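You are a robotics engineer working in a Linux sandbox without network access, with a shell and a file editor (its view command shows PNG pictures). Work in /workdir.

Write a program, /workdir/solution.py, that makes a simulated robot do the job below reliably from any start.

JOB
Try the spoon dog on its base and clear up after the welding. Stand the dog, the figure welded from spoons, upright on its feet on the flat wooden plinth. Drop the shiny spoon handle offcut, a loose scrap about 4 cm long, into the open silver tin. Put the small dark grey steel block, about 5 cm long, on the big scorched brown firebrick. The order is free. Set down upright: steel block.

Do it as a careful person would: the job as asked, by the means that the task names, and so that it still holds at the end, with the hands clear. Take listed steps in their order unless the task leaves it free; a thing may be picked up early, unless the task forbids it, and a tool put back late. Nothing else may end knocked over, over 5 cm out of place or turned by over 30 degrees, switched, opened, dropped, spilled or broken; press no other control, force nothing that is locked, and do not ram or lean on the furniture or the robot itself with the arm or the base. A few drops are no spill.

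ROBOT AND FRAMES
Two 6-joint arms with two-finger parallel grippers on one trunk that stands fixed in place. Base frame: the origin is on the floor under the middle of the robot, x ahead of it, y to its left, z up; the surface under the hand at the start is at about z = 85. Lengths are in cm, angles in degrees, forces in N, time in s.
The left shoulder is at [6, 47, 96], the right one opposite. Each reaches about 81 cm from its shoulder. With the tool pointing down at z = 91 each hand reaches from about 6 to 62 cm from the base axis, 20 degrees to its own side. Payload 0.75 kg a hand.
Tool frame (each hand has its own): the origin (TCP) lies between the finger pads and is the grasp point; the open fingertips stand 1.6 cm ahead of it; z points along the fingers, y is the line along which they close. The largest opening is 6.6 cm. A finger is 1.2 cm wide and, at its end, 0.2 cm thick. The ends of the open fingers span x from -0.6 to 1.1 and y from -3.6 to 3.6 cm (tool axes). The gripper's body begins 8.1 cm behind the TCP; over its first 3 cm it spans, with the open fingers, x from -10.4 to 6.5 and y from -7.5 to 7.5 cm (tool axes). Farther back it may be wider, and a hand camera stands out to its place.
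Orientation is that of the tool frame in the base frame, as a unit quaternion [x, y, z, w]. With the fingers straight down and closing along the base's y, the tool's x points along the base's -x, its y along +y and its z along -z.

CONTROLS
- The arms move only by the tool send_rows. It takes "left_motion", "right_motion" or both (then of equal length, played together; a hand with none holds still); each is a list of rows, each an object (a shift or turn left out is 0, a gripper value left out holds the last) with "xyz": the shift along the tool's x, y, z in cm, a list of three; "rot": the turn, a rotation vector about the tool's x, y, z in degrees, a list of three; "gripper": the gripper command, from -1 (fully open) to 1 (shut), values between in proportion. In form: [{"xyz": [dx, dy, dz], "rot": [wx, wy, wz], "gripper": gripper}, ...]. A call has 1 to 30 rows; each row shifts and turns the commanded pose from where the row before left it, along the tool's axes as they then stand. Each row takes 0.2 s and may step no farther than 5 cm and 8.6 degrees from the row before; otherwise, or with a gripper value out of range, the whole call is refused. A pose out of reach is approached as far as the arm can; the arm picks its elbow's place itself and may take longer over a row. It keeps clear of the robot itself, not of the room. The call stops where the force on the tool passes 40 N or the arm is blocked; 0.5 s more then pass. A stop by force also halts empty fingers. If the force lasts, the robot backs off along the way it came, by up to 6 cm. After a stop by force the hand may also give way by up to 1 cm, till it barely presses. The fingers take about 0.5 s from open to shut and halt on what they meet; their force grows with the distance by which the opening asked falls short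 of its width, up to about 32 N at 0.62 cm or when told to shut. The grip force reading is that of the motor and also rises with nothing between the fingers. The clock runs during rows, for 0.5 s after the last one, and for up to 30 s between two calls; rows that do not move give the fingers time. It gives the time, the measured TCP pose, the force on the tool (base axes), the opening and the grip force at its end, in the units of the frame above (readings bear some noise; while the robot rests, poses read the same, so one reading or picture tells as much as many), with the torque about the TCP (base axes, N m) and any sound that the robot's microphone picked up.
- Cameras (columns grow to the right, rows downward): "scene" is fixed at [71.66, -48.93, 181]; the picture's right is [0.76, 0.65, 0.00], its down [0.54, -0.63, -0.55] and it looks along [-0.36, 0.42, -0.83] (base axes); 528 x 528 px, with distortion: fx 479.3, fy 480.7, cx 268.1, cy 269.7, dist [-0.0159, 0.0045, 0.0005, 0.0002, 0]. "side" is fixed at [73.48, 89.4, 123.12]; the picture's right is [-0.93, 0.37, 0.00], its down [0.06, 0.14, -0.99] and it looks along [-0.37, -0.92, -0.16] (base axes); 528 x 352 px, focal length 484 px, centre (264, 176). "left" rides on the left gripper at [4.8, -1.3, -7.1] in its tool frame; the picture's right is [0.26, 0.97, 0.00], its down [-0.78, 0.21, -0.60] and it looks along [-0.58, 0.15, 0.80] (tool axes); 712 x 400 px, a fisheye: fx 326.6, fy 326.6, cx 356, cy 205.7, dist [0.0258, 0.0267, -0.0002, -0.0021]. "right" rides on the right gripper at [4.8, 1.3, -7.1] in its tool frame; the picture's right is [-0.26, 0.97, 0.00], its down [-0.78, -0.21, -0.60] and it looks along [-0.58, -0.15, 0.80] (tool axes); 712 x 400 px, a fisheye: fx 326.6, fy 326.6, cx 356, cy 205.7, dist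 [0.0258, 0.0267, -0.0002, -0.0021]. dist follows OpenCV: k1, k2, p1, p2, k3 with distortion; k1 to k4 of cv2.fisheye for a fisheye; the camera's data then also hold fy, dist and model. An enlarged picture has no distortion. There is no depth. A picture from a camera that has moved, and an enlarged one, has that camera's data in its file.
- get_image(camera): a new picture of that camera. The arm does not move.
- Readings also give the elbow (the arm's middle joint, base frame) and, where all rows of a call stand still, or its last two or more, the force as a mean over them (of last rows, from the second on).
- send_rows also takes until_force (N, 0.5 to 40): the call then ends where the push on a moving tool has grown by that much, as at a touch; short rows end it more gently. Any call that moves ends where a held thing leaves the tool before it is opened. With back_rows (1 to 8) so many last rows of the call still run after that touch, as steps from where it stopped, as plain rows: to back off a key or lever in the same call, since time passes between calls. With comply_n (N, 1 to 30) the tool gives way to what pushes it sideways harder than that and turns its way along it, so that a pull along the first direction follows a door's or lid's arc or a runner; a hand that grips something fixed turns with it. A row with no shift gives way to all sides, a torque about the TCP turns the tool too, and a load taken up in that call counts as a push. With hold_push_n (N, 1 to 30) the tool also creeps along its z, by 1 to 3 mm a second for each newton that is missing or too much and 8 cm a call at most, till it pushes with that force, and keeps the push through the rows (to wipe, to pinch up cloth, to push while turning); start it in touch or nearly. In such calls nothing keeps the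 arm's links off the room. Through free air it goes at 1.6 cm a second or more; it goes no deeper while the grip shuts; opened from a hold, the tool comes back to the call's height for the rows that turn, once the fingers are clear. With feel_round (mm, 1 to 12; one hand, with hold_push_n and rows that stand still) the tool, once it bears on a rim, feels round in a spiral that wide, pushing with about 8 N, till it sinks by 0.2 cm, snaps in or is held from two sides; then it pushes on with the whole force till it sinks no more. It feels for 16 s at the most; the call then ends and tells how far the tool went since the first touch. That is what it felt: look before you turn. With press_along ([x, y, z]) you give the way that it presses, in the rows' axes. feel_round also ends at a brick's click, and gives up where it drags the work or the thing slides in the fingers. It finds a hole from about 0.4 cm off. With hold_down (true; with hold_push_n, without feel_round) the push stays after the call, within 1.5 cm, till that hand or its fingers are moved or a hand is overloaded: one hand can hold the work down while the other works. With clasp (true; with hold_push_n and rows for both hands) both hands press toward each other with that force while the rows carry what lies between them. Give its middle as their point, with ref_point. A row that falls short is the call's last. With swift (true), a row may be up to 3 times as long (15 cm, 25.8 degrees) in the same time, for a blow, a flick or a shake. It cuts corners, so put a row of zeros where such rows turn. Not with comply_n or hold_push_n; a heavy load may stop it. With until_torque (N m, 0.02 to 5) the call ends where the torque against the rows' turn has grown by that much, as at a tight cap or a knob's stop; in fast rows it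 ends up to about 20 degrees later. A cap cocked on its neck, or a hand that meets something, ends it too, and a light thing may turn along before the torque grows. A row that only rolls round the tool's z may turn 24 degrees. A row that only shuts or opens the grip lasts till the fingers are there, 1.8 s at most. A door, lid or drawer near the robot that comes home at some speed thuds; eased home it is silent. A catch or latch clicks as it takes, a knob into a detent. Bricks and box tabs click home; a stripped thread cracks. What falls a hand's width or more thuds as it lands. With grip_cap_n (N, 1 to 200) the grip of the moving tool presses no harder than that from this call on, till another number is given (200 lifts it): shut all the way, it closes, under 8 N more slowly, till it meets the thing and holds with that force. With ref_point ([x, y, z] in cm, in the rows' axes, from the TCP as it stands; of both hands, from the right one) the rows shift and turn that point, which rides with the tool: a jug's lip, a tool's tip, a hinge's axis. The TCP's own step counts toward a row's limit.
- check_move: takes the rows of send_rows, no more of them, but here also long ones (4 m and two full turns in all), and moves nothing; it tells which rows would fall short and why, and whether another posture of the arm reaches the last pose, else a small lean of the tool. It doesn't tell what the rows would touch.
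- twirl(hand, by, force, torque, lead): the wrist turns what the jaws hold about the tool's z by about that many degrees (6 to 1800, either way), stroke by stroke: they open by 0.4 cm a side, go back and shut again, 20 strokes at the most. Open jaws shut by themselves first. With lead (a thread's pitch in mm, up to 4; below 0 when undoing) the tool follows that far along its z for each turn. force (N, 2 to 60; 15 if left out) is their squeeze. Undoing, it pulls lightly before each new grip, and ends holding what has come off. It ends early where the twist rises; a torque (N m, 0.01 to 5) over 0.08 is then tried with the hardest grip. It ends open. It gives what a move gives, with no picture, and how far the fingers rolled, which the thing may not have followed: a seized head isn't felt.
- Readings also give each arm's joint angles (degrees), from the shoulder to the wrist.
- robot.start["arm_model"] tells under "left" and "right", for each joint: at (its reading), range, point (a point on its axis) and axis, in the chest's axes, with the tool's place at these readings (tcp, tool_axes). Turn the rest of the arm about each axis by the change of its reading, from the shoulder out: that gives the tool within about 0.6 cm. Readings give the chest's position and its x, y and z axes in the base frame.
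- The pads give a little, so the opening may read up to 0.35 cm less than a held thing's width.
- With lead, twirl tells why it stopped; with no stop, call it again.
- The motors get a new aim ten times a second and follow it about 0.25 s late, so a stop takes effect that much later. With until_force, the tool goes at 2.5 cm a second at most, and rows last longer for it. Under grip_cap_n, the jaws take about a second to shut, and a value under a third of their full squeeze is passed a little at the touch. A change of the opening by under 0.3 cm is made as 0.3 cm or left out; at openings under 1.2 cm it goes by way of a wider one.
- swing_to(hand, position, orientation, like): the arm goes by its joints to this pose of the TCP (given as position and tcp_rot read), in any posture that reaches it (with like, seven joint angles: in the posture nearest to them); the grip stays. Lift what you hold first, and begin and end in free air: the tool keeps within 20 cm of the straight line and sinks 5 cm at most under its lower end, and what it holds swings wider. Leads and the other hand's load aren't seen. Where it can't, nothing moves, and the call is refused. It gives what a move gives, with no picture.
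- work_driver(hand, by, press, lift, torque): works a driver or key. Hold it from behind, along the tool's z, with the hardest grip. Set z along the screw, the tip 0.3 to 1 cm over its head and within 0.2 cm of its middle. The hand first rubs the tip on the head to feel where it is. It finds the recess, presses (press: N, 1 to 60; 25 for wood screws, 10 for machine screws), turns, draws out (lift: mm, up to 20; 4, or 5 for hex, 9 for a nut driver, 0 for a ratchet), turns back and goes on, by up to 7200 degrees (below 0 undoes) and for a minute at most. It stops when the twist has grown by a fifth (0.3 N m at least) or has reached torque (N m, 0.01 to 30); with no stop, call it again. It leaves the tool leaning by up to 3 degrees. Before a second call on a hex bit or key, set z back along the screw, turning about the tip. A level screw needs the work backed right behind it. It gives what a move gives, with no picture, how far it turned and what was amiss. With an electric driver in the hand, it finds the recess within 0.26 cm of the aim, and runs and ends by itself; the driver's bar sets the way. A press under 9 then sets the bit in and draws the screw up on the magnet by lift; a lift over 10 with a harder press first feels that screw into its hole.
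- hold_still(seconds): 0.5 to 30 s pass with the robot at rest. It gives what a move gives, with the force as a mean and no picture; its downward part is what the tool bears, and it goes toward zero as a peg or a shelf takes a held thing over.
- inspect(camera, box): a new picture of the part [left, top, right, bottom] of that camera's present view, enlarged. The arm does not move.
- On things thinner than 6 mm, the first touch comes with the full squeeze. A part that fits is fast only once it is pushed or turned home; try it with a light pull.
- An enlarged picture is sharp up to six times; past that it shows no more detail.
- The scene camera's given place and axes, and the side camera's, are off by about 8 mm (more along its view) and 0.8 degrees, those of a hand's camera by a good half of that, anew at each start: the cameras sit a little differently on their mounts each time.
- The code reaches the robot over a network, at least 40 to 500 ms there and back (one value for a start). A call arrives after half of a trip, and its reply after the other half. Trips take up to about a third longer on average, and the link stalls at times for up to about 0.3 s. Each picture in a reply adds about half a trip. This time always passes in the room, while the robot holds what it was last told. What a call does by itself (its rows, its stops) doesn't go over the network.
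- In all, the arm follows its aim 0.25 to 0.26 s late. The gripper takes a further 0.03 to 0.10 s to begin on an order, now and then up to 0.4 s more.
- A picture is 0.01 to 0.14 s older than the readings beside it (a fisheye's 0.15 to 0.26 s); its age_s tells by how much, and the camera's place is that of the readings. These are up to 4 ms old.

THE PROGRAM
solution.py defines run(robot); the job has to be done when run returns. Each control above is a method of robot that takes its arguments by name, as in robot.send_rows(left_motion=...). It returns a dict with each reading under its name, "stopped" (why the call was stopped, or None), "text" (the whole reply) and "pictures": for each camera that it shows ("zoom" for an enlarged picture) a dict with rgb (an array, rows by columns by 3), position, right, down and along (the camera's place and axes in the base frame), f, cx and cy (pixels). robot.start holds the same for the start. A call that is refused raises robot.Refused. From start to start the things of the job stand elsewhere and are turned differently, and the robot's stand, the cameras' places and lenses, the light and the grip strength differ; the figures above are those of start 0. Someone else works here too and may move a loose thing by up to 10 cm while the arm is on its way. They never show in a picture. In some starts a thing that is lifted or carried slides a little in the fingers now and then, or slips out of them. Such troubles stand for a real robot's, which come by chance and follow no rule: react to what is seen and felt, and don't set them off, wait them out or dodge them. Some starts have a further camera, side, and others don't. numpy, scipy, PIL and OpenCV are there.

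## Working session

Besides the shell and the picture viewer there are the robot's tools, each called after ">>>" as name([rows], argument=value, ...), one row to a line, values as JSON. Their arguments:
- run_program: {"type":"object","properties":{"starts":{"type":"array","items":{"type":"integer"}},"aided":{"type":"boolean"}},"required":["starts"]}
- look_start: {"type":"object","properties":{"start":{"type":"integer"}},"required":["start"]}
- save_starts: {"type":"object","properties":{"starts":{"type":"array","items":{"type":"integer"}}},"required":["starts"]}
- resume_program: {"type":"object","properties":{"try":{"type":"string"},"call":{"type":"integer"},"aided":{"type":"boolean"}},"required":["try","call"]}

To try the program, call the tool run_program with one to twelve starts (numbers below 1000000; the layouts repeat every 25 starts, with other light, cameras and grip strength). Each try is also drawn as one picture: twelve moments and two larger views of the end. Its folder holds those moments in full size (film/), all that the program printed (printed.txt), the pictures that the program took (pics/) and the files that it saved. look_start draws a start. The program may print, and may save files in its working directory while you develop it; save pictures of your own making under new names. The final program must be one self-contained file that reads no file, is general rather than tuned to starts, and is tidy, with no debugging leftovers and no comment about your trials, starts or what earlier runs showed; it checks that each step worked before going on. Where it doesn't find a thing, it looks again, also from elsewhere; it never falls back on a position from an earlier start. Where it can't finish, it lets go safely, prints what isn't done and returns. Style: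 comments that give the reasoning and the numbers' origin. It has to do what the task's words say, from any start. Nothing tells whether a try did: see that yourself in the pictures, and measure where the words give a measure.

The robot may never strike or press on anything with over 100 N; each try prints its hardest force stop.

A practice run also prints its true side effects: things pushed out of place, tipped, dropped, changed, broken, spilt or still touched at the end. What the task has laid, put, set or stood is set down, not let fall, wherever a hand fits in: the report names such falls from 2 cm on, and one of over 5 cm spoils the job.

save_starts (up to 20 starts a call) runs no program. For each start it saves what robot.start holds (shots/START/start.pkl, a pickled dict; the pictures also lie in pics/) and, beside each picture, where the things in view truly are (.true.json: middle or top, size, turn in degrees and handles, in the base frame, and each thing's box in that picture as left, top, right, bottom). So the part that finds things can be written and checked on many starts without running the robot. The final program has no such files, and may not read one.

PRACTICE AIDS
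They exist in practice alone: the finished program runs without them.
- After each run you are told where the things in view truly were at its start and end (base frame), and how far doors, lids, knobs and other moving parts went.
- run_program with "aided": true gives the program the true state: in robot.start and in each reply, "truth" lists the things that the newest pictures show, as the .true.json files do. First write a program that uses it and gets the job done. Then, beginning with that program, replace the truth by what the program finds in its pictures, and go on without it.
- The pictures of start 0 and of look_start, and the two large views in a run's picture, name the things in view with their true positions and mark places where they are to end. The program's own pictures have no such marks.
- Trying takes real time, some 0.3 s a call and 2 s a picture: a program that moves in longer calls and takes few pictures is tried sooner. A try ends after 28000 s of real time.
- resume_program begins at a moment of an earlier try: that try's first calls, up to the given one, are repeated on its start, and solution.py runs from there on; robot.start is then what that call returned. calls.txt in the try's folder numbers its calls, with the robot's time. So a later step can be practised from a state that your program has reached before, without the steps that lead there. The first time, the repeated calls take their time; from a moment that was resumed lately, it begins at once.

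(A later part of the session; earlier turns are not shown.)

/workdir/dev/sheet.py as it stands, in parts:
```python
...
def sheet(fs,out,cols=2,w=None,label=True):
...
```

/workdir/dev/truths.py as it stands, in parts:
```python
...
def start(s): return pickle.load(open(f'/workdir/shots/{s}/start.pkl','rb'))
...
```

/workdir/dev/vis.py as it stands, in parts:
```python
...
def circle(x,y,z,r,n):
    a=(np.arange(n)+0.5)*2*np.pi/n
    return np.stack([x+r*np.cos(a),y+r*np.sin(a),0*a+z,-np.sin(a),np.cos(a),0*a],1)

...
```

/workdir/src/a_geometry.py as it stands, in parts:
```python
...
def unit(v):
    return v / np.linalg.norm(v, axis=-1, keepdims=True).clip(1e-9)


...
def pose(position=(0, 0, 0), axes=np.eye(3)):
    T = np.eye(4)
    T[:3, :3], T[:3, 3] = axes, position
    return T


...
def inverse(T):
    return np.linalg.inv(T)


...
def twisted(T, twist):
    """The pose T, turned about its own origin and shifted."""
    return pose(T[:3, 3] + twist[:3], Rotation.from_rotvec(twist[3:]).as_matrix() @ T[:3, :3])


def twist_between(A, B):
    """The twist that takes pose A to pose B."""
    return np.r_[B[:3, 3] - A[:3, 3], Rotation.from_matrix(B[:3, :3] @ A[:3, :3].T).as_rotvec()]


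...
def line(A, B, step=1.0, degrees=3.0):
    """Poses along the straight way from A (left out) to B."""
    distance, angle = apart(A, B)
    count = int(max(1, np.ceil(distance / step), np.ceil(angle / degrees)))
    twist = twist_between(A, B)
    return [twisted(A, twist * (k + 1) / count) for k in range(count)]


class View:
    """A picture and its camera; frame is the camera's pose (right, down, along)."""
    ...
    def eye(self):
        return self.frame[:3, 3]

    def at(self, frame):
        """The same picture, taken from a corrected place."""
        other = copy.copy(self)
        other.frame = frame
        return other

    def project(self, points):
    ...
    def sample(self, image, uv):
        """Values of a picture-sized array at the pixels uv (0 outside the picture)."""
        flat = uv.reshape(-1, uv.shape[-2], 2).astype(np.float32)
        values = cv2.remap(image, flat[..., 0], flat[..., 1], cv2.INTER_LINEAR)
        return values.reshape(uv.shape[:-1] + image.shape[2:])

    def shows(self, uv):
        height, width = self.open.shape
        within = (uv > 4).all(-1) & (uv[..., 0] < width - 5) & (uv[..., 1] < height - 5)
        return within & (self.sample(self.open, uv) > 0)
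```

```bash
cd /workdir && cat dev/t5.py dev/t9.py dev/exp1.py dev/exp3.py dev/truths.py dev/sheet.py; ls runs/006_start13 runs/006_start13/pics; nproc; free -g
```

```text
import sys; sys.path.insert(0,'dev')
from vis import *
from sheet import sheet
import pickle
cal=pickle.load(open('dev/cal.pkl','rb'))
def curve(P,closed=False):
    P=np.asarray(P); 
    if closed: P=np.vstack([P,P[:1]])
    return np.hstack([(P[1:]+P[:-1])/2,unit(np.diff(P,axis=0))])
def bowl(heel,tip,across,egg,n):
    heel,tip,across=map(np.asarray,(heel,tip,across)); a=np.arange(n)*2*np.pi/n
    return curve((heel+tip)/2+np.outer(np.cos(a),tip-heel)/2+np.outer(np.sin(a)*(1-egg*np.cos(a)),across),True)
def strip(nodes,counts):
    nodes=np.array(nodes); out=[]
    for s in(-1,1):
        P=nodes[:,:3]+s*nodes[:,3:]*[0,1,0]
        out.append(curve(np.vstack([np.linspace(P[i],P[i+1],n,endpoint=False) for i,n in enumerate(counts)]+[P[-1:]])))
    return np.vstack(out)
spec=dict(foot=[-8.7,2.65,0.05,-1.75,3.35,0.05,-0.2,2.05,0,0.15],head=[5.0,11.5,12.2,11.1,2.25,0.15],ear=[5.3,1.0,12.3,5.4,2.5,17,0,1.4,-0.4,0.15],
 leg=[-8.8,2.6,0.4,.25, -9.9,2.45,2.2,.25, -7.6,1.6,7.8,.6, -8.8,1.2,11,.75, -9.25,1.02,12.1,.4],
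 back=[-8.8,10.6,.6, -7.5,10.5,.8, -3,10.15,.5, 2.4,9.76,.25, 3.6,10.3,.25, 5,11.6,.3],
 tail=[-9.5,10.8,.25, -10.9,12.3,.3, -11.8,14.5,.55, -12.1,16.8,.8, -12.1,18.2,.4])
keys=list(spec); sizes=np.cumsum([0]+[len(spec[k]) for k in keys])
def dog(p):
    g={k:p[sizes[i]:sizes[i+1]] for i,k in enumerate(keys)}
    f,h,e=g['foot'],g['head'],g['ear']
    side=np.vstack([bowl(f[:3],f[3:6],f[6:9],f[9],36),bowl(e[:3],e[3:6],e[6:9],e[9],24),strip(g['leg'].reshape(-1,4),[3,10,6,2])])
    mid=np.vstack([bowl([h[0],0,h[1]],[h[2],0,h[3]],[0,h[4],0],h[5],36),strip(np.insert(g['back'].reshape(-1,3),1,0,1),[3,9,10,3,3]),strip(np.insert(g['tail'].reshape(-1,3),1,0,1),[4,5,5,3])])
    return np.vstack([side,side*[1,-1,1,1,-1,1],mid])
def place(E,x):
    Q=Rot.from_euler('z',x[3]).as_matrix(); return np.hstack([E[:,:3]@Q.T+x[:3],E[:,3:]@Q.T])
p=np.concatenate([spec[k] for k in keys]).astype(float)
views=[(k,v[2],np.r_[v[1]+[4.85,3.1-0.15,0],np.radians(28)]) for k,v in cal.items() if k not in((13,5),(15,5))]
for it in range(4):
    E=dog(p)
    for i,(k,c,x) in enumerate(views):
        x2,m,r=fit_edges(lambda y:[(c,place(E,y))],x,[.3,.3,.05,.01],0.4)
        views[i]=(k,c,x2)
        if it==3: print(k,np.round(x2[:3]-cal[k][1],2),np.round(np.degrees(x2[3]),1),m.mean().round(3))
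    p,m,r=fit_edges(lambda q:[(c,place(dog(q),x)) for k,c,x in views],p,np.ones(len(p))*0.2,0.35,final=0.04)
for i,k in enumerate(keys): print(k,np.round(p[sizes[i]:sizes[i+1]],2).tolist())
E=dog(p); print(E[:,:3].min(0),E[:,:3].max(0))
ims=[]
for k,c,x in views:
    if k in((6,1),(8,1),(15,1),(19,1)): ims.append(draw(c,place(E,x),k=1.5))
sheet(ims,'view/a.png',2)
import sys; sys.path.insert(0,'dev')
from vis import *
from sheet import sheet
import pickle
exec(open('dev/t5.py').read().split('spec=dict')[0].split("cal=pickle")[1].split('\n',1)[1])
cal=pickle.load(open('dev/cal.pkl','rb'))
def place(E,x):
    Q=Rot.from_euler('z',x[3]).as_matrix(); return np.hstack([E[:,:3]@Q.T+x[:3],E[:,3:]@Q.T])
U=[-1.3,-0.3,1.0]
def off(p):
    n=np.array([[p[0],0,p[1],p[2]],[U[0],0,p[3],p[4]],[U[1],0,p[5],p[6]],[U[2],0,p[7],p[8]],[p[9],0,p[10],p[11]]])
    ends=[curve(np.linspace(n[i,:3]-[0,n[i,3],0],n[i,:3]+[0,n[i,3],0],4)) for i in(0,-1)]
    return np.vstack([strip(n,[4,4,5,5])]+ends)
p=np.array([-2,.15,.35,.7,.55,1,.5,.75,.4,2.1,.1,.3])
views=[(k,v[0][2],np.r_[v[1]+[-8.35,24.8,0],np.radians(68)]) for k,v in cal.items() if k in((6,1),(13,1),(19,1),(28,1),(8,1),(6,5),(8,5),(19,5),(28,5))]
for it in range(4):
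    E=off(p)
    for i,(k,c,x) in enumerate(views):
        x2,m,r=fit_edges(lambda y:[(c,place(E,y))],x,[.1,.1,.02,.01],0.3); views[i]=(k,c,x2)
        if it==3: print(k,np.round(x2[:3]-cal[k][1],2),np.round(np.degrees(x2[3]),1),m.mean().round(3))
    p,m,r=fit_edges(lambda q:[(c,place(off(q),x)) for k,c,x in views],p,np.ones(len(p))*0.2,0.25,final=0.03)
print(p.round(2))
ims=[]
for k,c,x in views:
    u,v=(c.project(x[:3])*4).astype(int); ims.append(draw(c,place(off(p),x),k=4)[max(0,v-120):v+120,max(0,u-170):u+170])
sheet(ims,'view/a.png',3)
B=np.array([(-11.9,-2.0),(-0.3,9.5),(12.8,4.7),(7.6,-9.2)])
def brick(q):
    P=np.c_[q[:8].reshape(4,2),np.ones(4)*q[8]]
    return np.vstack([curve(np.linspace(P[i],P[(i+1)%4],20)) for i in range(4)])
q,m,r=fit_edges(lambda q:[(v[0][2],place(brick(q),np.r_[v[1]+[3.15,22.1,0],0])) for k,v in cal.items() if k[1]==1],np.r_[B.ravel(),2.9],np.ones(9)*.3,0.5)
print(q.round(2))
import pickle,time
def pose(r,h): return np.array(r[h+'_position']),Rot.from_quat(r[h+'_tcp_rot'])
def rows_to(p0,R0,p1,R1,step=3.0,turn=6.0):
    w=(R0.inv()*R1).as_rotvec()
    n=max(1,int(np.ceil(max(np.linalg.norm(p1-p0)/step,np.degrees(np.linalg.norm(w))/turn))))
    out=[];R=R0
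    for i in range(n):
        out.append({'xyz':R.inv().apply((p1-p0)/n).tolist(),'rot':np.degrees(w/n).tolist()}); R=R*Rot.from_rotvec(w/n)
    return out
DOWN=Rot.from_quat([0,1,0,0])
def ori(yaw,tilt,az=None):
    az=yaw if az is None else az
    a=np.radians(az)
    return Rot.from_rotvec(np.radians(tilt)*np.array([np.sin(a),-np.cos(a),0]))*Rot.from_euler('z',yaw,degrees=True)*DOWN
def run(robot):
    tr={t['name']:t for t in robot.start['truth']}
    log=[]
    c=Cam(robot.start['pictures']['scene'])
    pc=np.array(tr['welding plate']['centre'])
    h='right'
    r=robot.start
    cmd=pose(r,h)
    def show(tag,r):
        p,R=pose(r,h); print(tag,'t',r['t'],'p-cmd',np.round(p-cmd[0],2),'R',np.round(np.degrees((R*cmd[1].inv()).as_rotvec()),1),'F',r[h+'_force'],r['stopped'],list(r['pictures']))
        log.append((tag,{k:v for k,v in r.items() if k!='pictures'},cmd))
    for dy in (-18,0,18):
        u,v=c.project(pc+[0,dy,1]); s=100
        robot.inspect(camera='scene',box=[int(u-s),int(v-s),int(u+s),int(v+s)])
    for i in range(2):
        r=robot.send_rows(right_motion=[{}]*3); show('zero',r)
    print(r['text'])
    for p,o in [((30,-18,112),(0,0)),((30,-28,112),(0,0)),((30,-18,112),(0,0)),((30,-28,112),(40,0)),((30,-28,100),(40,0)),((40,-28,95),(40,0)),((30,-28,112),(40,0)),((32,-5,115),(55,-10)),((32,8,112),(60,30)),((26,4,102),(60,20)),((28,7,96),(60,20)),((32,8,112),(60,30)),((30,-18,115),(0,0))]:
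        p=np.array(p,float); R=ori(*o)
        rows=rows_to(*cmd,p,R); cmd=(p,R)
        r=robot.send_rows(right_motion=rows); show('move %s %s'%(p,o),r)
        r=robot.hold_still(seconds=0.5); show('   hold',r)
        r=robot.get_image(camera='right'); 
    print(r['text'])
    pickle.dump(log,open('log.pkl','wb'))
import pickle
def rd(r,h): return pose(r[h+'_position'],Rotation.from_quat(r[h+'_tcp_rot']).as_matrix())
def rows(A,B):
    out=[]
    for T in line(A,B,3,6):
        D=inverse(A)@T; out.append({'xyz':D[:3,3].tolist(),'rot':Rotation.from_matrix(D[:3,:3]).as_rotvec(degrees=True).tolist()}); A=T
    return out
def run(robot):
    tr={t['name']:t for t in robot.start['truth']}
    pc=np.array(tr['welding plate']['centre']); log=[]
    for h,sh in(('right',np.array([6,-47,96.])),('left',np.array([6,47,96.]))):
        home=cmd=rd(robot.start,h)
        print(joint_angles(sh,cmd).round(1),robot.start[h+'_joint angles'])
        T=pose([40,-30 if h=='right' else 35,112],turn(Z,20 if h=='right' else -20)@turn(Y,10)@DOWN)
        T=pose([45,-25 if h=='right' else 35,110],turn(Z,25 if h=='right' else -30)@DOWN)
        r=robot.send_rows(**{h+'_motion':rows(cmd,T)}); cmd=T
        for g in(-1,-0.4,0.3,1):
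            r=robot.send_rows(**{h+'_motion':[{'gripper':g},{},{}]})
            r=robot.get_image(camera=h); log.append((h,g,{k:v for k,v in r.items() if k!='pictures'}))
            v=View(r['pictures'][h])
            rr=robot.hold_still(seconds=0.5); log.append((h,g,rr))
            print(h,g,rr[h+'_finger_gap'],rr[h+'_grip_force'],(inverse(rd(rr,h))@v.frame)[:3,3].round(2),list(r))
            if g in(-1,1):
                for cam in('scene','side'):
                    c=View(robot.start['pictures'][cam]); P=T[:3,3]+[0,0,7]; u,w=c.project(P); s=16*c.focal[0]/np.linalg.norm(P-c.eye)
                    H,W=c.rgb.shape[:2]
                    try: robot.inspect(camera=cam,box=[int(max(0,u-s)),int(max(0,w-s)),int(min(W,u+s)),int(min(H,w+s))])
                    except robot.Refused as e: pass
        r=robot.send_rows(**{h+'_motion':rows(cmd,home)})
    pickle.dump(log,open('log.pkl','wb'))
import json,pickle,glob,os
import numpy as np
def truth(s):
    out={}
    for c in ['scene','right','left','side']:
        f=f'/workdir/shots/{s}/pics/000_{c}.true.json'
        if os.path.exists(f):
            for t in json.load(open(f))['things']:
                out.setdefault(t['name'],t)
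    return out
def start(s): return pickle.load(open(f'/workdir/shots/{s}/start.pkl','rb'))
if __name__=='__main__':
    for name in ['spoon dog','wooden plinth','spoon handle offcut','quench tin','steel block','scorched firebrick','welding plate','earth clamp lever']:
        print(name)
        for s in range(27):
            t=truth(s).get(name)
            if t: print('  ',s,t['centre'],t.get('size'),t.get('yaw'),t.get('tilt'),t.get('foot_top_z'))
            else: print('  ',s,None)
    for s in range(40):
        d=start(s); print(s,d['left_position'],d['right_position'],d['pictures']['scene']['position'],list(d['pictures']), d['chest position'])
import cv2,numpy as np,glob,sys,os
def sheet(fs,out,cols=2,w=None,label=True):
    ims=[]
    for f in fs:
        im=cv2.imread(f) if isinstance(f,str) else f.copy()
        if w: im=cv2.resize(im,(w,int(im.shape[0]*w/im.shape[1])),interpolation=cv2.INTER_AREA)
        if label and isinstance(f,str): cv2.putText(im,f.replace('/pics','').replace('runs/','')[-28:-4],(4,16),0,0.5,(0,255,255),1)
        ims.append(im)
    H=max(i.shape[0] for i in ims); W=max(i.shape[1] for i in ims)
    rows=(len(ims)+cols-1)//cols
    S=np.zeros((rows*H,cols*W,3),np.uint8)
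    for k,im in enumerate(ims):
        if im.ndim==2: im=np.dstack([im]*3)
        S[k//cols*H:k//cols*H+im.shape[0],k%cols*W:k%cols*W+im.shape[1]]=im
    cv2.imwrite(out,S)
if __name__=='__main__':
    sheet(sys.argv[3:],'/workdir/view/a.png',int(sys.argv[1]),int(sys.argv[2]) or None)
runs/006_start13:
calls.txt
film
film.png
log.pkl
pics
printed.txt
solution.py

runs/006_start13/pics:
000_left.json
000_left.png
000_right.json
000_right.png
000_scene.json
000_scene.png
000_side.json
000_side.png
003_right.json
003_right.png
005_zoom.json
005_zoom.png
006_zoom.json
006_zoom.png
009_right.json
009_right.png
012_right.json
012_right.png
016_right.json
016_right.png
018_zoom.json
018_zoom.png
019_zoom.json
019_zoom.png
024_left.json
024_left.png
026_zoom.json
026_zoom.png
027_zoom.json
027_zoom.png
029_left.json
029_left.png
033_left.json
033_left.png
036_left.json
036_left.png
039_zoom.json
039_zoom.png
040_zoom.json
040_zoom.png
2
               total        used        free      shared  buff/cache   available
Mem:               3           0           3           0           0           3
Swap:              0           0           0
```

```bash
cd /workdir && python3 dev/sheet.py 2 0 runs/006_start13/pics/003_right.png runs/006_start13/pics/009_right.png runs/006_start13/pics/012_right.png runs/006_start13/pics/016_right.png runs/006_start19/pics/003_right.png runs/006_start19/pics/012_right.png && cp view/a.png view/b.png && python3 dev/sheet.py 3 520 runs/005_start6/pics/004_zoom.png runs/005_start8/pics/004_zoom.png runs/005_start15/pics/004_zoom.png runs/005_start6/pics/008_zoom.png runs/005_start8/pics/008_zoom.png runs/005_start19/pics/008_zoom.png
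```

```text
[ WARN:0@0.050] global loadsave.cpp:275 findDecoder imread_('runs/006_start19/pics/012_right.png'): can't open/read file: check file path/integrity
Traceback (most recent call last):
  File "/workdir/dev/sheet.py", line 17, in <module>
    sheet(sys.argv[3:],'/workdir/view/a.png',int(sys.argv[1]),int(sys.argv[2]) or None)
    ~~~~~^^^^^^^^^^^^^^^^^^^^^^^^^^^^^^^^^^^^^^^^^^^^^^^^^^^^^^^^^^^^^^^^^^^^^^^^^^^^^^
  File "/workdir/dev/sheet.py", line 9, in sheet
    H=max(i.shape[0] for i in ims); W=max(i.shape[1] for i in ims)
  File "/workdir/dev/sheet.py", line 9, in <genexpr>
    H=max(i.shape[0] for i in ims); W=max(i.shape[1] for i in ims)
          ^^^^^^^
AttributeError: 'NoneType' object has no attribute 'shape'
```

View /workdir/view/b.png

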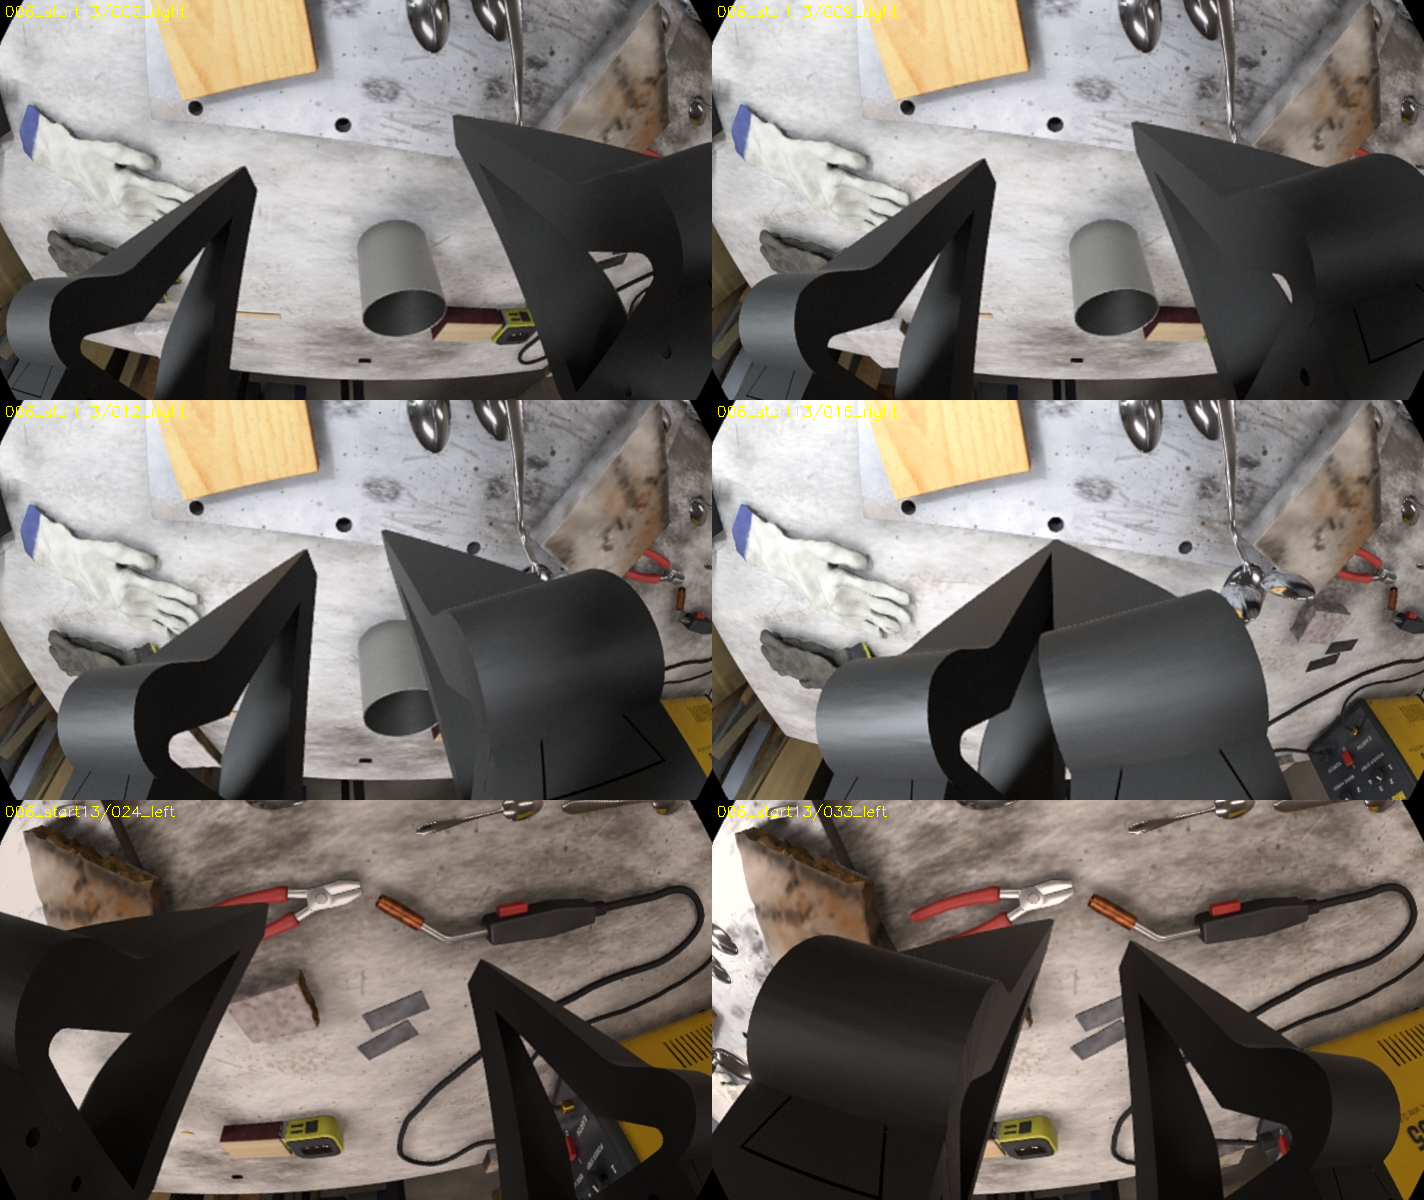

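View /workdir/view/a.png

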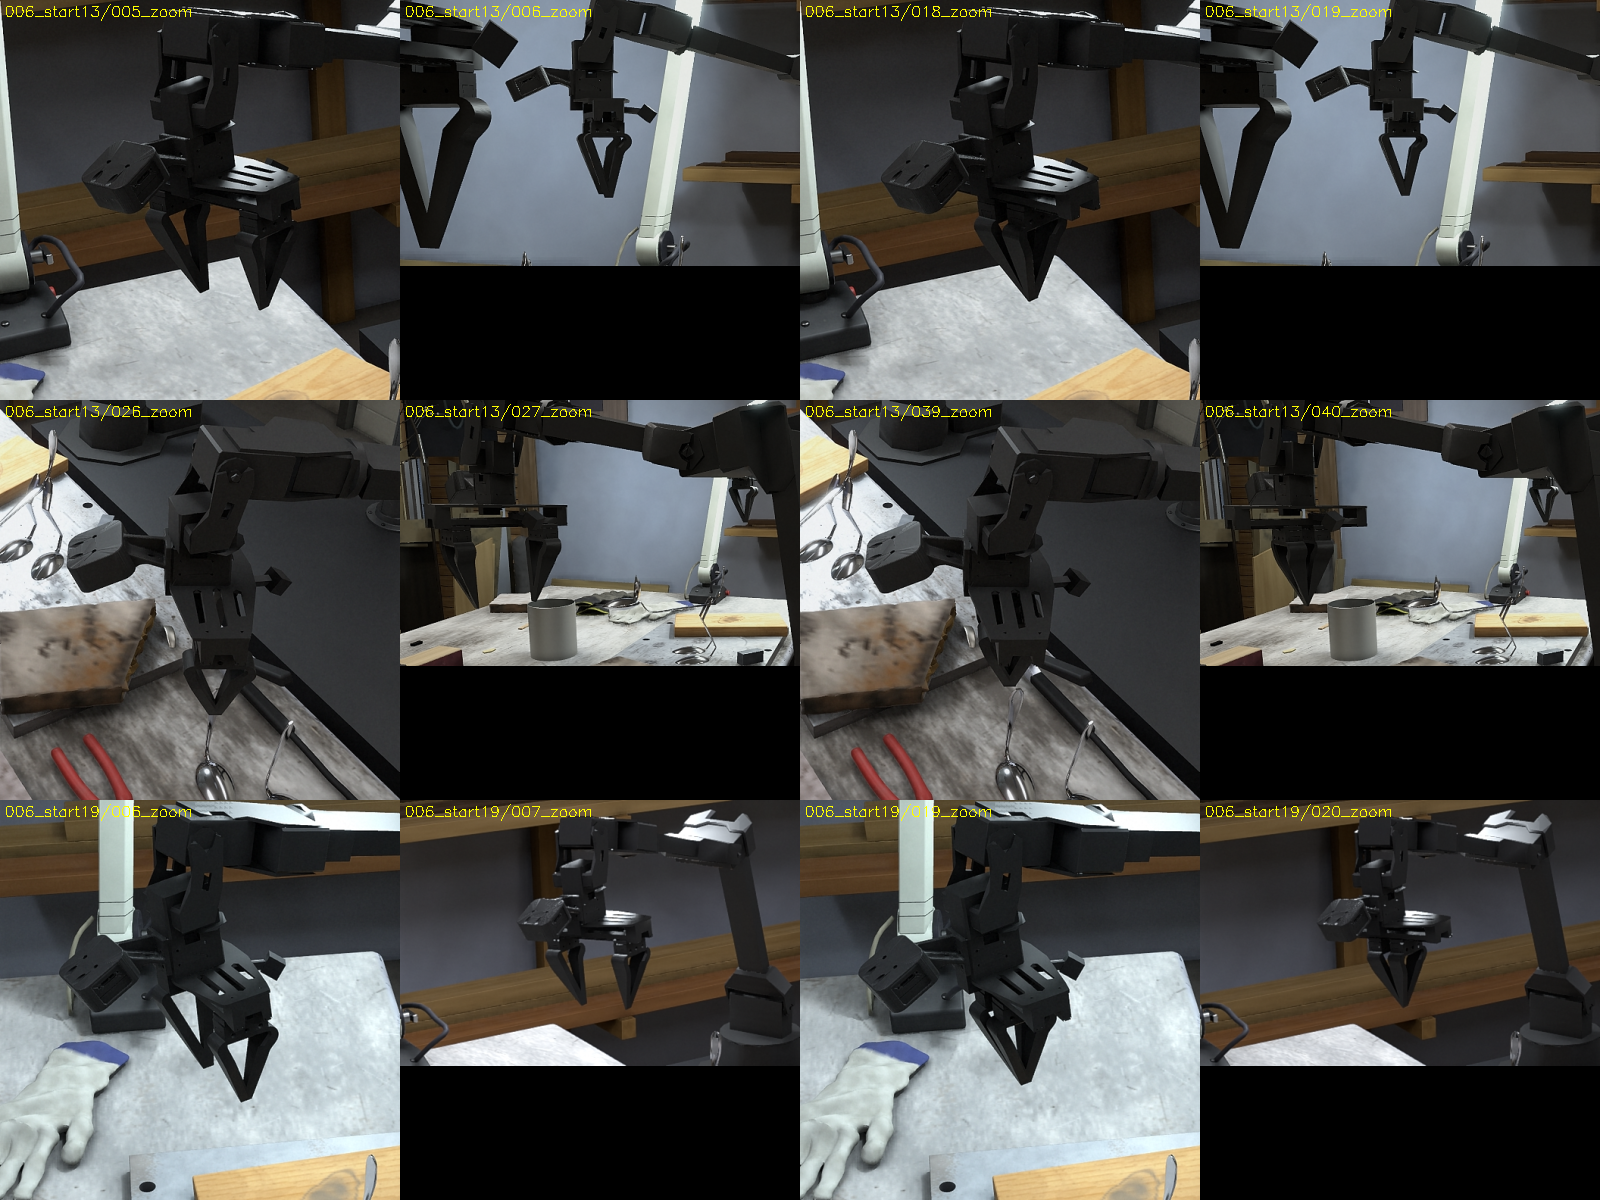

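```bash
cd /workdir && ls runs/006_start19/pics | grep -E "right|left" | grep png; cat runs/006_start13/printed.txt | head -30; cat > dev/base.py <<'EOF'
import sys,json,pickle,glob,time,os
sys.path.insert(0,'/workdir/dev')
for f in sorted(glob.glob('/workdir/src/*.py')): exec(compile(open(f).read(),f,'exec'))
from sheet import sheet
from truths import truth,start
np.set_printoptions(precision=2,suppress=True,linewidth=170)
def pic(path):
    d=json.load(open(path+'.json')); d['rgb']=cv2.imread(path+'.png')[...,::-1].copy(); return d
def load(path): return View(pic(path))
def draw(v,E,col=(0,255,0),im=None,k=1):
    if im is None: im=cv2.resize(v.rgb[...,::-1],None,fx=k,fy=k,interpolation=cv2.INTER_CUBIC)
    for u,w in (v.project(E[:,:3])+0.5)*k-0.5:
        if abs(u)<5000 and abs(w)<5000: cv2.circle(im,(int(round(u*8)),int(round(w*8))),6,col,-1,cv2.LINE_AA,3)
    return im
def rd(r,h): return pose(r[h+'_position'],Rotation.from_quat(r[h+'_tcp_rot']).as_matrix())
EOF
python3 - <<'EOF'
import sys; sys.path.insert(0,'dev')
from base import *
ims=[]
for f in ['003','012']:
    im=cv2.imread(f'runs/006_start13/pics/{f}_right.png'); g=((im/255.)**0.55*255).astype(np.uint8)
    g=cv2.resize(g,None,fx=2,fy=2,interpolation=cv2.INTER_CUBIC)
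    for x in range(0,712,50): cv2.putText(g,str(x),(2*x,170),0,0.4,(0,0,255)); cv2.line(g,(2*x,175),(2*x,185),(0,0,255))
    for y in range(100,400,50): cv2.putText(g,str(y),(0,2*y),0,0.4,(0,0,255))
    ims.append(g[150:])
sheet(ims,'view/a.png',1)
for s in range(6):
    d=start(s)
    for h in('right','left'):
        v=View(d['pictures'][h]); T=inverse(rd(d,h))@v.frame
        print(s,h,T[:3,3],T[:3,2],T[:3,0],v.focal,v.centre,v.dist*100,d[h+'_finger_gap'],d['pictures'][h].keys() if s==0 else '')
EOF
```

```text
000_left.png
000_right.png
003_right.png
009_right.png
013_right.png
016_right.png
025_left.png
031_left.png
034_left.png
038_left.png
[ 37.   -5.9  78.8   0.  107.6  36.9] [37.1, -5.9, 0.0, 78.9, -0.1, 107.6, 36.9]
right -1 6.59 0.1 [ 4.83  1.3  -6.99] ['stopped', 'text', 'taken', 'truth', 'pictures']
right -0.4 4.61 0.1 [ 4.83  1.3  -7.02] ['stopped', 'text', 'taken', 'truth', 'pictures']
right 0.3 2.3 0.0 [ 4.79  1.32 -7.  ] ['stopped', 'text', 'taken', 'truth', 'pictures']
right 1 0.0 23.6 [ 4.78  1.33 -7.01] ['stopped', 'text', 'taken', 'truth', 'pictures']
[-1.000e-01 -1.930e+01  9.070e+01  1.000e-01  1.089e+02 -2.000e-01] [0.2, -19.3, 0.0, 90.8, -0.1, 108.9, 0.1]
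left -1 6.59 0.1 [ 4.84 -1.24 -7.16] ['stopped', 'text', 'taken', 'truth', 'pictures']
left -0.4 4.61 0.0 [ 4.88 -1.23 -7.18] ['stopped', 'text', 'taken', 'truth', 'pictures']
left 0.3 2.3 0.1 [ 4.86 -1.24 -7.19] ['stopped', 'text', 'taken', 'truth', 'pictures']
left 1 0.0 23.3 [ 4.84 -1.23 -7.18] ['stopped', 'text', 'taken', 'truth', 'pictures']
0 right [ 4.8   1.29 -7.  ] [-0.58 -0.15  0.8 ] [-0.26  0.97 -0.  ] [326.6 326.6] [356.  205.7] [ 2.58  2.67 -0.02 -0.21] 6.59 dict_keys(['position', 'right', 'down', 'along', 'f', 'cx', 'cy', 'fy', 'dist', 'model', 'age_s', 'rgb'])
0 left [ 4.78 -1.26 -7.17] [-0.58  0.15  0.8 ] [0.26 0.97 0.  ] [326.6 326.6] [356.  205.7] [ 2.58  2.67 -0.02 -0.21] 6.59 dict_keys(['position', 'right', 'down', 'along', 'f', 'cx', 'cy', 'fy', 'dist', 'model', 'age_s', 'rgb'])
1 right [ 4.59  1.27 -6.69] [-0.58 -0.15  0.8 ] [-0.26  0.97 -0.  ] [326.6 326.6] [356.  205.7] [ 2.58  2.67 -0.02 -0.21] 6.61 
1 left [ 4.81 -1.24 -7.18] [-0.58  0.15  0.8 ] [0.25 0.97 0.  ] [326.6 326.6] [356.  205.7] [ 2.58  2.67 -0.02 -0.21] 6.61 
2 right [ 4.78  1.3  -7.02] [-0.58 -0.15  0.8 ] [-0.25  0.97  0.  ] [326.6 326.6] [356.  205.7] [ 2.58  2.67 -0.02 -0.21] 6.59 
2 left [ 4.77 -1.25 -7.19] [-0.58  0.15  0.8 ] [0.26 0.97 0.  ] [326.6 326.6] [356.  205.7] [ 2.58  2.67 -0.02 -0.21] 6.59 
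3 right [ 4.74  1.25 -7.  ] [-0.58 -0.15  0.8 ] [-0.26  0.97  0.  ] [326.6 326.6] [356.  205.7] [ 2.58  2.67 -0.02 -0.21] 6.59 
3 left [ 4.74 -1.26 -7.19] [-0.58  0.15  0.8 ] [ 0.26  0.97 -0.  ] [326.6 326.6] [356.  205.7] [ 2.58  2.67 -0.02 -0.21] 6.59 
4 right [ 4.79  1.29 -7.  ] [-0.58 -0.15  0.8 ] [-0.26  0.97 -0.  ] [326.6 326.6] [356.  205.7] [ 2.58  2.67 -0.02 -0.21] 6.6 
4 left [ 4.8  -1.22 -7.19] [-0.58  0.15  0.8 ] [0.26 0.97 0.  ] [326.6 326.6] [356.  205.7] [ 2.58  2.67 -0.02 -0.21] 6.6 
5 right [ 4.75  1.26 -6.99] [-0.58 -0.15  0.8 ] [-0.26  0.97  0.  ] [326.6 326.6] [356.  205.7] [ 2.58  2.67 -0.02 -0.21] 6.61 
5 left [ 4.73 -1.33 -7.18] [-0.58  0.15  0.8 ] [ 0.26  0.97 -0.  ] [326.6 326.6] [356.  205.7] [ 2.58  2.67 -0.02 -0.21] 6.61 
```

View /workdir/view/a.png

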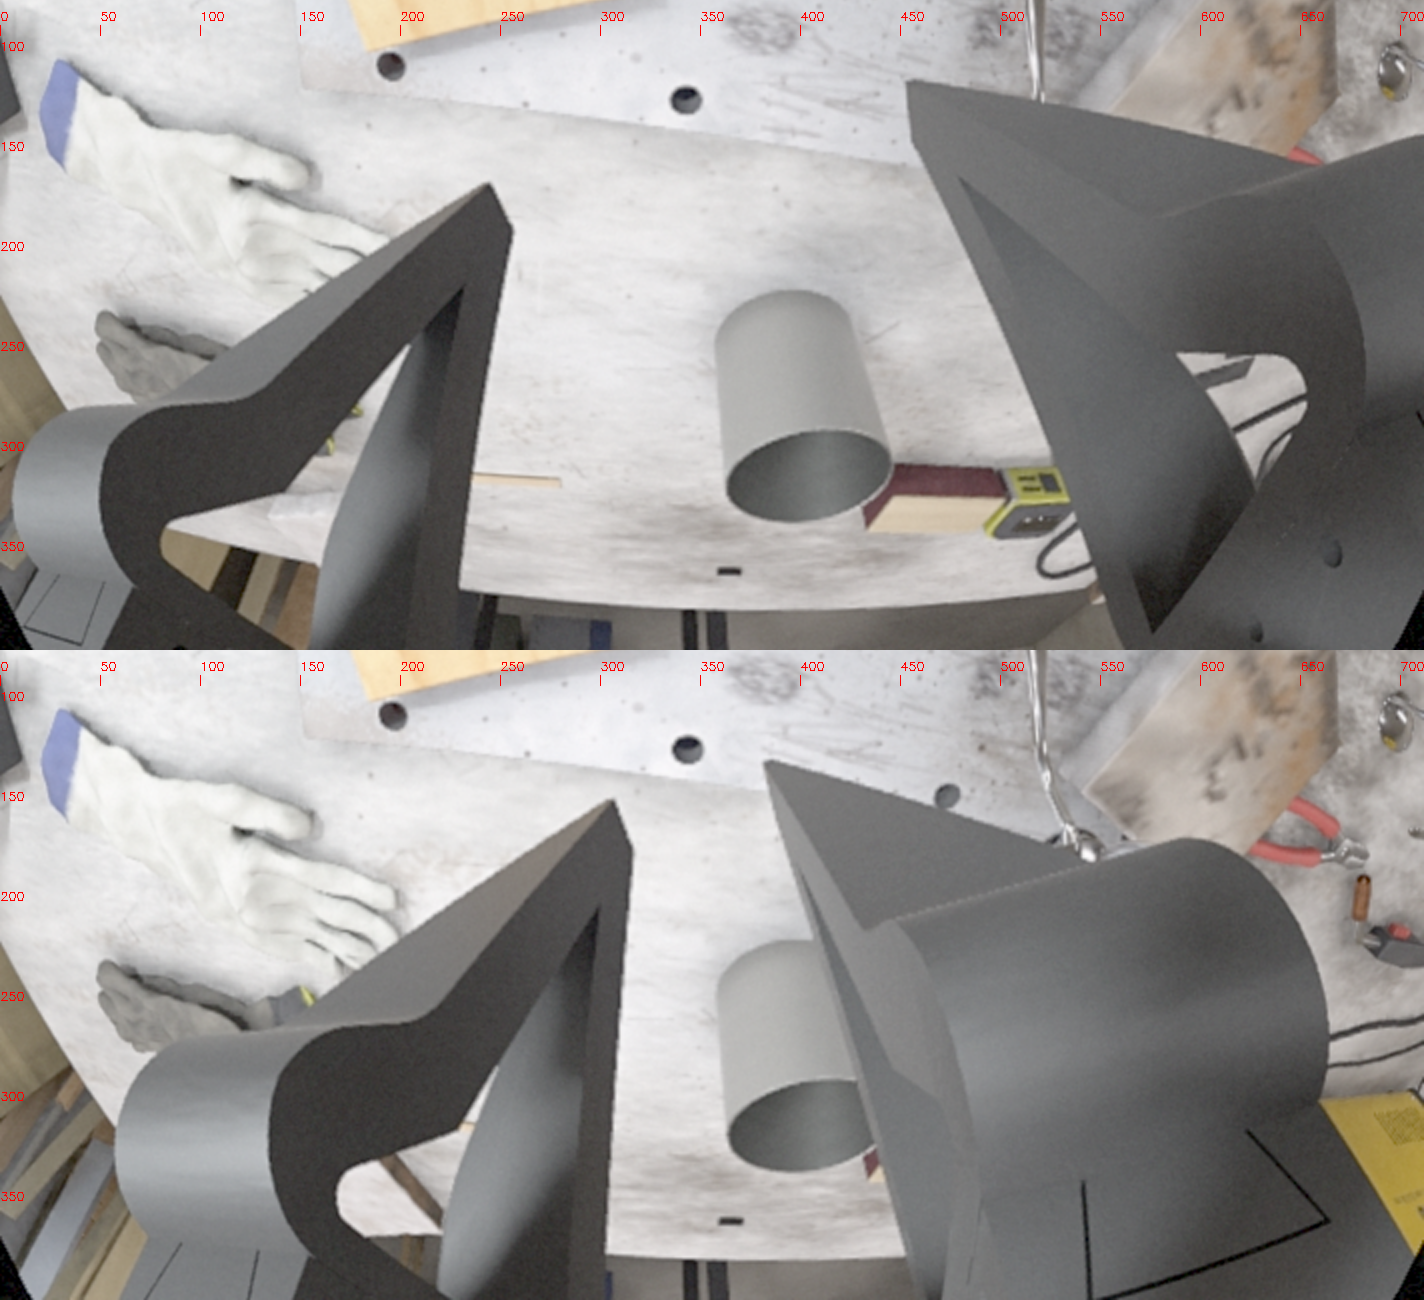

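```bash
cd /workdir && cat > src/c_vision.py <<'EOF'
# -------------------------------------------------------------------- vision


def fit_edges(scene, guess, spread, reach, finest=0.06):
    """Adjust the numbers x until the model edges lie on edges in the pictures.

    scene(x) gives pairs of a view and edges. The edge strength is sampled across each
    model edge, up to reach cm away, and a narrowing window picks what counts, so that
    glints and shadows pull little. spread says how far x may be from the guess.
    Returns x and how well the pictures support each edge (NaN where it is hidden).
    """
    guess, spread = np.asarray(guess, float), np.asarray(spread, float)
    x = guess.copy()
    for span in np.geomspace(reach, max(4 * finest, reach / 4), 3):
        across = np.linspace(-span, span, 41 if span < 0.6 else 61)
        nudged = [scene(x + 1e-3 * e) for e in np.eye(len(x))]
        slopes, strengths, shown = [], [], []
        for k, (view, edges) in enumerate(scene(x)):
            uv = view.project(edges[:, :3])
            along = unit(view.project(edges[:, :3] + 0.01 * edges[:, 3:]) - uv)
            normal = along[:, ::-1] * [-1, 1]
            per_cm = view.focal[0] / np.linalg.norm(edges[:, :3] - view.eye, axis=1)
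            slopes.append(np.stack([((n[k][0].project(n[k][1][:, :3]) - uv) * normal).sum(1) / per_cm / 1e-3
                                    for n in nudged], 1))
            spots = uv[:, None] + normal[:, None] * (across * per_cm[:, None])[..., None]
            step = sum(view.sample(view.tone, spots + (a * along + normal)[:, None])
                       - view.sample(view.tone, spots + (a * along - normal)[:, None]) for a in (-2, 0, 2))
            step = np.linalg.norm(step, axis=-1) / (3 * np.sqrt(3))
            # A step of 0.12 (12 %) stands clear of grain and mottle; more adds little.
            strengths.append(step ** 2 / (step ** 2 + 0.12 ** 2) * np.sqrt(step + 0.05) * view.shows(spots))
            shown.append(view.shows(uv))
        J, strength, change = np.vstack(slopes), np.vstack(strengths), np.zeros(len(x))
        for width in np.geomspace(span / 2, max(finest, span / 8), 12):
            window = np.exp(-0.5 * ((across - (J @ change)[:, None]) / width) ** 2)
            pull = window * strength
            support = pull.sum(1) / window.sum(1).clip(1e-6)
            aim = (pull * across).sum(1) / pull.sum(1).clip(1e-9)
            weight = support / (support + 0.03) / (2 * width) ** 2
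            change = np.linalg.solve(J.T @ (J * weight[:, None]) + np.diag(spread ** -2.0),
                                     J.T @ (weight * aim) + (guess - x) / spread ** 2)
        x = x + change
    return x, np.where(np.concatenate(shown), support, np.nan)
EOF
cat > dev/f1.py <<'EOF'
from base import *
from scipy.optimize import least_squares
NOM={h:pose([4.8,s*1.3,-7.1],View(dict(rgb=np.zeros((9,9,3),np.uint8),position=[0,0,0],right=[-.257*s,.966,0],down=[-.775,-.207*s,-.597],along=[-.577,-.153*s,.802],f=1,cx=0,cy=0)).frame[:3,:3]) for h,s in(('right',1),('left',-1))}
for h in NOM:
    F=[inverse(rd(start(s),h))@View(start(s)['pictures'][h]).frame for s in range(40)]
    print(h,np.median([f[:3,3] for f in F],0),np.std([f[:3,3] for f in F],0),np.round(np.median([f[:3,:3] for f in F],0)*1000),np.std([np.degrees(twist_between(NOM[h],f)[3:]) for f in F],0))
v=load('runs/006_start13/pics/003_right')
obs={(6.59,-1):dict(A=(245,167),B=(256.5,190),C=(230,369),D=(127.5,273.5),E=(82.5,274),F=(232.5,216.5)),
(6.59,1):dict(A=(453.5,115),B=(456,146.5),C=(552.5,370),D=(574,184),E=(660,157.5),F=(479,163)),
(2.3,-1):dict(A=(306.5,149.5),B=(316.5,175),C=(302.5,377.5),D=(212.5,258.5),E=(152.5,261),F=(299.5,202.5)),
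(2.3,1):dict(A=(382.5,130),C=(452.5,372.5),D=(431.5,215),E=(542.5,179))}
def res(x):
    c=v.at(twisted(NOM['right'],x[:6])); P=dict(zip('ABCDEF',x[6:].reshape(6,3))); r=[x[:3]/.4,x[3:6]/.009]
    for (g,s),o in obs.items():
        w=lambda p:(p+[0,g/2,0])*[1,s,1]
        for k,uv in o.items():
            if k in 'CE':
                L=c.project(w(np.linspace(P['B' if k=='C' else 'A'],P[k],2)[0]+np.outer(np.linspace(0,2,300),P[k]-P['B' if k=='C' else 'A'])))
                i=np.linalg.norm(L-uv,axis=1).argmin().clip(0,298); t=unit(L[i+1]-L[i]); r.append([(uv-L[i])@(t[::-1]*[-1,1])])
            else: r.append(c.project(w(P[k]))-uv)
    r.append([(P['C'][2]+4)*10,(P['E'][2]+3)*10,(P['A'][1])*10,P['B'][1]*10])
    return np.concatenate(r)
x0=np.r_[np.zeros(6),.6,0,1.6, -.6,0,1.6, -1.5,0,-4, 2,0,-3, 2,2,-3, 0,0,0]
o=least_squares(res,x0); print(o.x[:3],np.degrees(o.x[3:6])); print(o.x[6:].reshape(6,3)); print(o.fun)
EOF
python3 dev/f1.py
```

```text
right [ 4.78  1.28 -7.01] [0.05 0.03 0.06] [[-256. -776. -577.]
 [ 967. -205. -153.]
 [   0. -597.  802.]] [0.06 0.08 0.05]
left [ 4.79 -1.26 -7.18] [0.04 0.04 0.02] [[ 256. -776. -577.]
 [ 967.  205.  153.]
 [  -0. -597.  802.]] [0.07 0.07 0.06]
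[ 0.    0.13 -0.  ] [0.02 0.   0.03]
[[ 0.87  0.04  1.78]
 [-0.05 -0.01  1.65]
 [-2.15  0.57 -4.  ]
 [ 1.91  0.58 -3.67]
 [ 1.76  2.26 -3.  ]
 [ 0.24  0.2  -0.04]]
[ 0.    0.32 -0.    0.04  0.    0.05 -0.16 -0.7   0.2   0.8  -0.53 -0.75 -0.22  1.69 -0.    0.89 -0.24  0.35 -0.02 -1.74  0.32 -0.77 -0.04 -0.67  0.42 -0.35 -0.27 -0.08
  0.48  0.89  1.02  0.13 -0.12 -2.77  0.55 -0.68  0.09  0.63  0.16  0.49  0.43 -0.32 -0.   -0.01  0.4  -0.14]
```

```bash
cd /workdir && cat > dev/f2.py <<'EOF'
from base import *
def mount(s):
    R=np.array([[-.256*s,-.776,-.577],[.967,-.205*s,-.153*s],[0,-.597,.802]]); u,_,vt=np.linalg.svd(R); return pose([4.8,1.3*s,-7.1],u@vt)
def curve(P):
    P=np.asarray(P); return np.hstack([(P[1:]+P[:-1])/2,unit(np.diff(P,axis=0))])
def fingers(p,gap):
    A,B=p[:3],p[3:6]; C=np.r_[p[6:8],-3]; A2=A+[0,p[8],0]; E=np.r_[p[9:11],-2]
    one=np.vstack([curve(np.linspace(A,B,8)),curve(np.linspace(B,C,25)),curve(np.linspace(A2,E,25))])+[0,gap/2,0,0,0,0]
    return np.vstack([one,one*[1,-1,1,1,-1,1]])
data=[]
for s in range(40):
    d=start(s)
    for h,sg in(('right',1),('left',-1)):
        data.append([s,h,mount(sg),[(View(d['pictures'][h]),d[h+'_finger_gap'])],np.zeros(6)])
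for s,h,fs in((13,'right',(3,9,12)),(13,'left',(24,29,33)),(19,'right',(3,9,13)),(19,'left',(25,31,34))):
    data[2*s+(h=='left')][3]+=[(load(f'runs/006_start{s}/pics/{f:03d}_{h}'),g) for f,g in zip(fs,(6.59,4.61,2.3))]
p=np.array([.87,.02,1.75,-.05,0,1.65,-1.78,.47,.1,1.58,1.8])
SP=[.4]*3+[.009]*3
for it in range(5):
    sup=[]
    for d in data:
        x=d[4]
        if it==0: x,m=fit_edges(lambda x:[(v.at(twisted(d[2],x)),fingers(p,g)) for v,g in d[3]],np.zeros(6),SP,0.9,0.2)
        x0=x.copy()
        x,m=fit_edges(lambda y:[(v.at(twisted(d[2],y)),fingers(p,g)) for v,g in d[3]],x,SP,0.4 if it==0 else 0.15,0.025)
        d[4]=x; sup.append(np.nanmean(m))
    sup=np.array(sup); good=sup>0.6*np.median(sup); Xs=np.array([d[4] for d in data])
    print(it,good.sum(),np.median(sup),Xs[good].mean(0)*[1,1,1,57,57,57],Xs[good].std(0)*[1,1,1,57,57,57])
    use=[d for d,g in zip(data,good) if g]; use=use+[d for d in use if len(d[3])>1]*4
    mean=Xs[good].mean(0)
    p,m=fit_edges(lambda q:[(v.at(twisted(d[2],d[4])),fingers(q,g)) for d in use for v,g in d[3]],p,np.ones(11)*.2,0.12,0.02)
    print('  ',p)
print(np.sort(sup)); print([(d[0],d[1]) for d,g in zip(data,good) if not g])
for h in('right','left'): print(h,np.mean([d[4] for d,g in zip(data,good) if g and d[1]==h],0)*[1,1,1,57,57,57])
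o=np.argsort(sup)
sheet([draw(data[i][3][k][0].at(twisted(data[i][2],data[i][4])),fingers(p,data[i][3][k][1])) for i,k in[(o[0],0),(o[3],0),(o[10],0),(26,3),(27,3),(38,2)]],'view/a.png',2)
EOF
time python3 dev/f2.py
```

```text
0 80 0.6456752702020261 [ 0.05  0.04 -0.05 -0.06  0.13  0.03] [0.37 0.3  0.48 0.2  0.13 0.3 ]
   [ 0.87  0.02  1.65 -0.09  0.01  1.63 -1.77  0.46  0.18  1.61  1.75]
1 80 0.658928672037425 [ 0.05  0.04 -0.05 -0.07  0.14  0.03] [0.37 0.3  0.48 0.24 0.18 0.36]
   [ 0.88  0.01  1.64 -0.09  0.    1.63 -1.77  0.46  0.19  1.61  1.75]
2 80 0.66003174223156 [ 0.04  0.04 -0.05 -0.08  0.14  0.02] [0.37 0.3  0.48 0.27 0.21 0.39]
   [ 0.88  0.01  1.63 -0.09  0.    1.62 -1.77  0.46  0.19  1.6   1.75]
3 80 0.6604067162817635 [ 0.04  0.04 -0.05 -0.09  0.15  0.02] [0.37 0.3  0.48 0.3  0.23 0.41]
   [ 0.88  0.01  1.63 -0.08  0.    1.61 -1.76  0.46  0.2   1.6   1.75]
4 80 0.6605515065617206 [ 0.04  0.04 -0.05 -0.1   0.15  0.02] [0.37 0.31 0.48 0.33 0.24 0.42]
   [ 0.88  0.01  1.62 -0.08  0.    1.61 -1.76  0.46  0.2   1.6   1.75]
[0.53 0.55 0.56 0.57 0.57 0.57 0.58 0.59 0.59 0.6  0.61 0.61 0.61 0.61 0.62 0.62 0.62 0.62 0.62 0.62 0.62 0.63 0.63 0.63 0.63 0.63 0.64 0.64 0.65 0.65 0.65 0.65 0.65
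 0.65 0.65 0.65 0.65 0.66 0.66 0.66 0.66 0.66 0.66 0.66 0.66 0.67 0.67 0.67 0.67 0.67 0.67 0.68 0.68 0.68 0.69 0.69 0.69 0.7  0.7  0.7  0.7  0.7  0.7  0.7  0.71 0.71
 0.71 0.71 0.71 0.72 0.72 0.72 0.72 0.72 0.72 0.73 0.73 0.73 0.74 0.74]
[]
right [ 0.08  0.01 -0.03 -0.02  0.18  0.12]
left [ 0.    0.06 -0.08 -0.17  0.12 -0.08]
real	0m10.683s
user	0m10.329s
sys	0m0.536s
```

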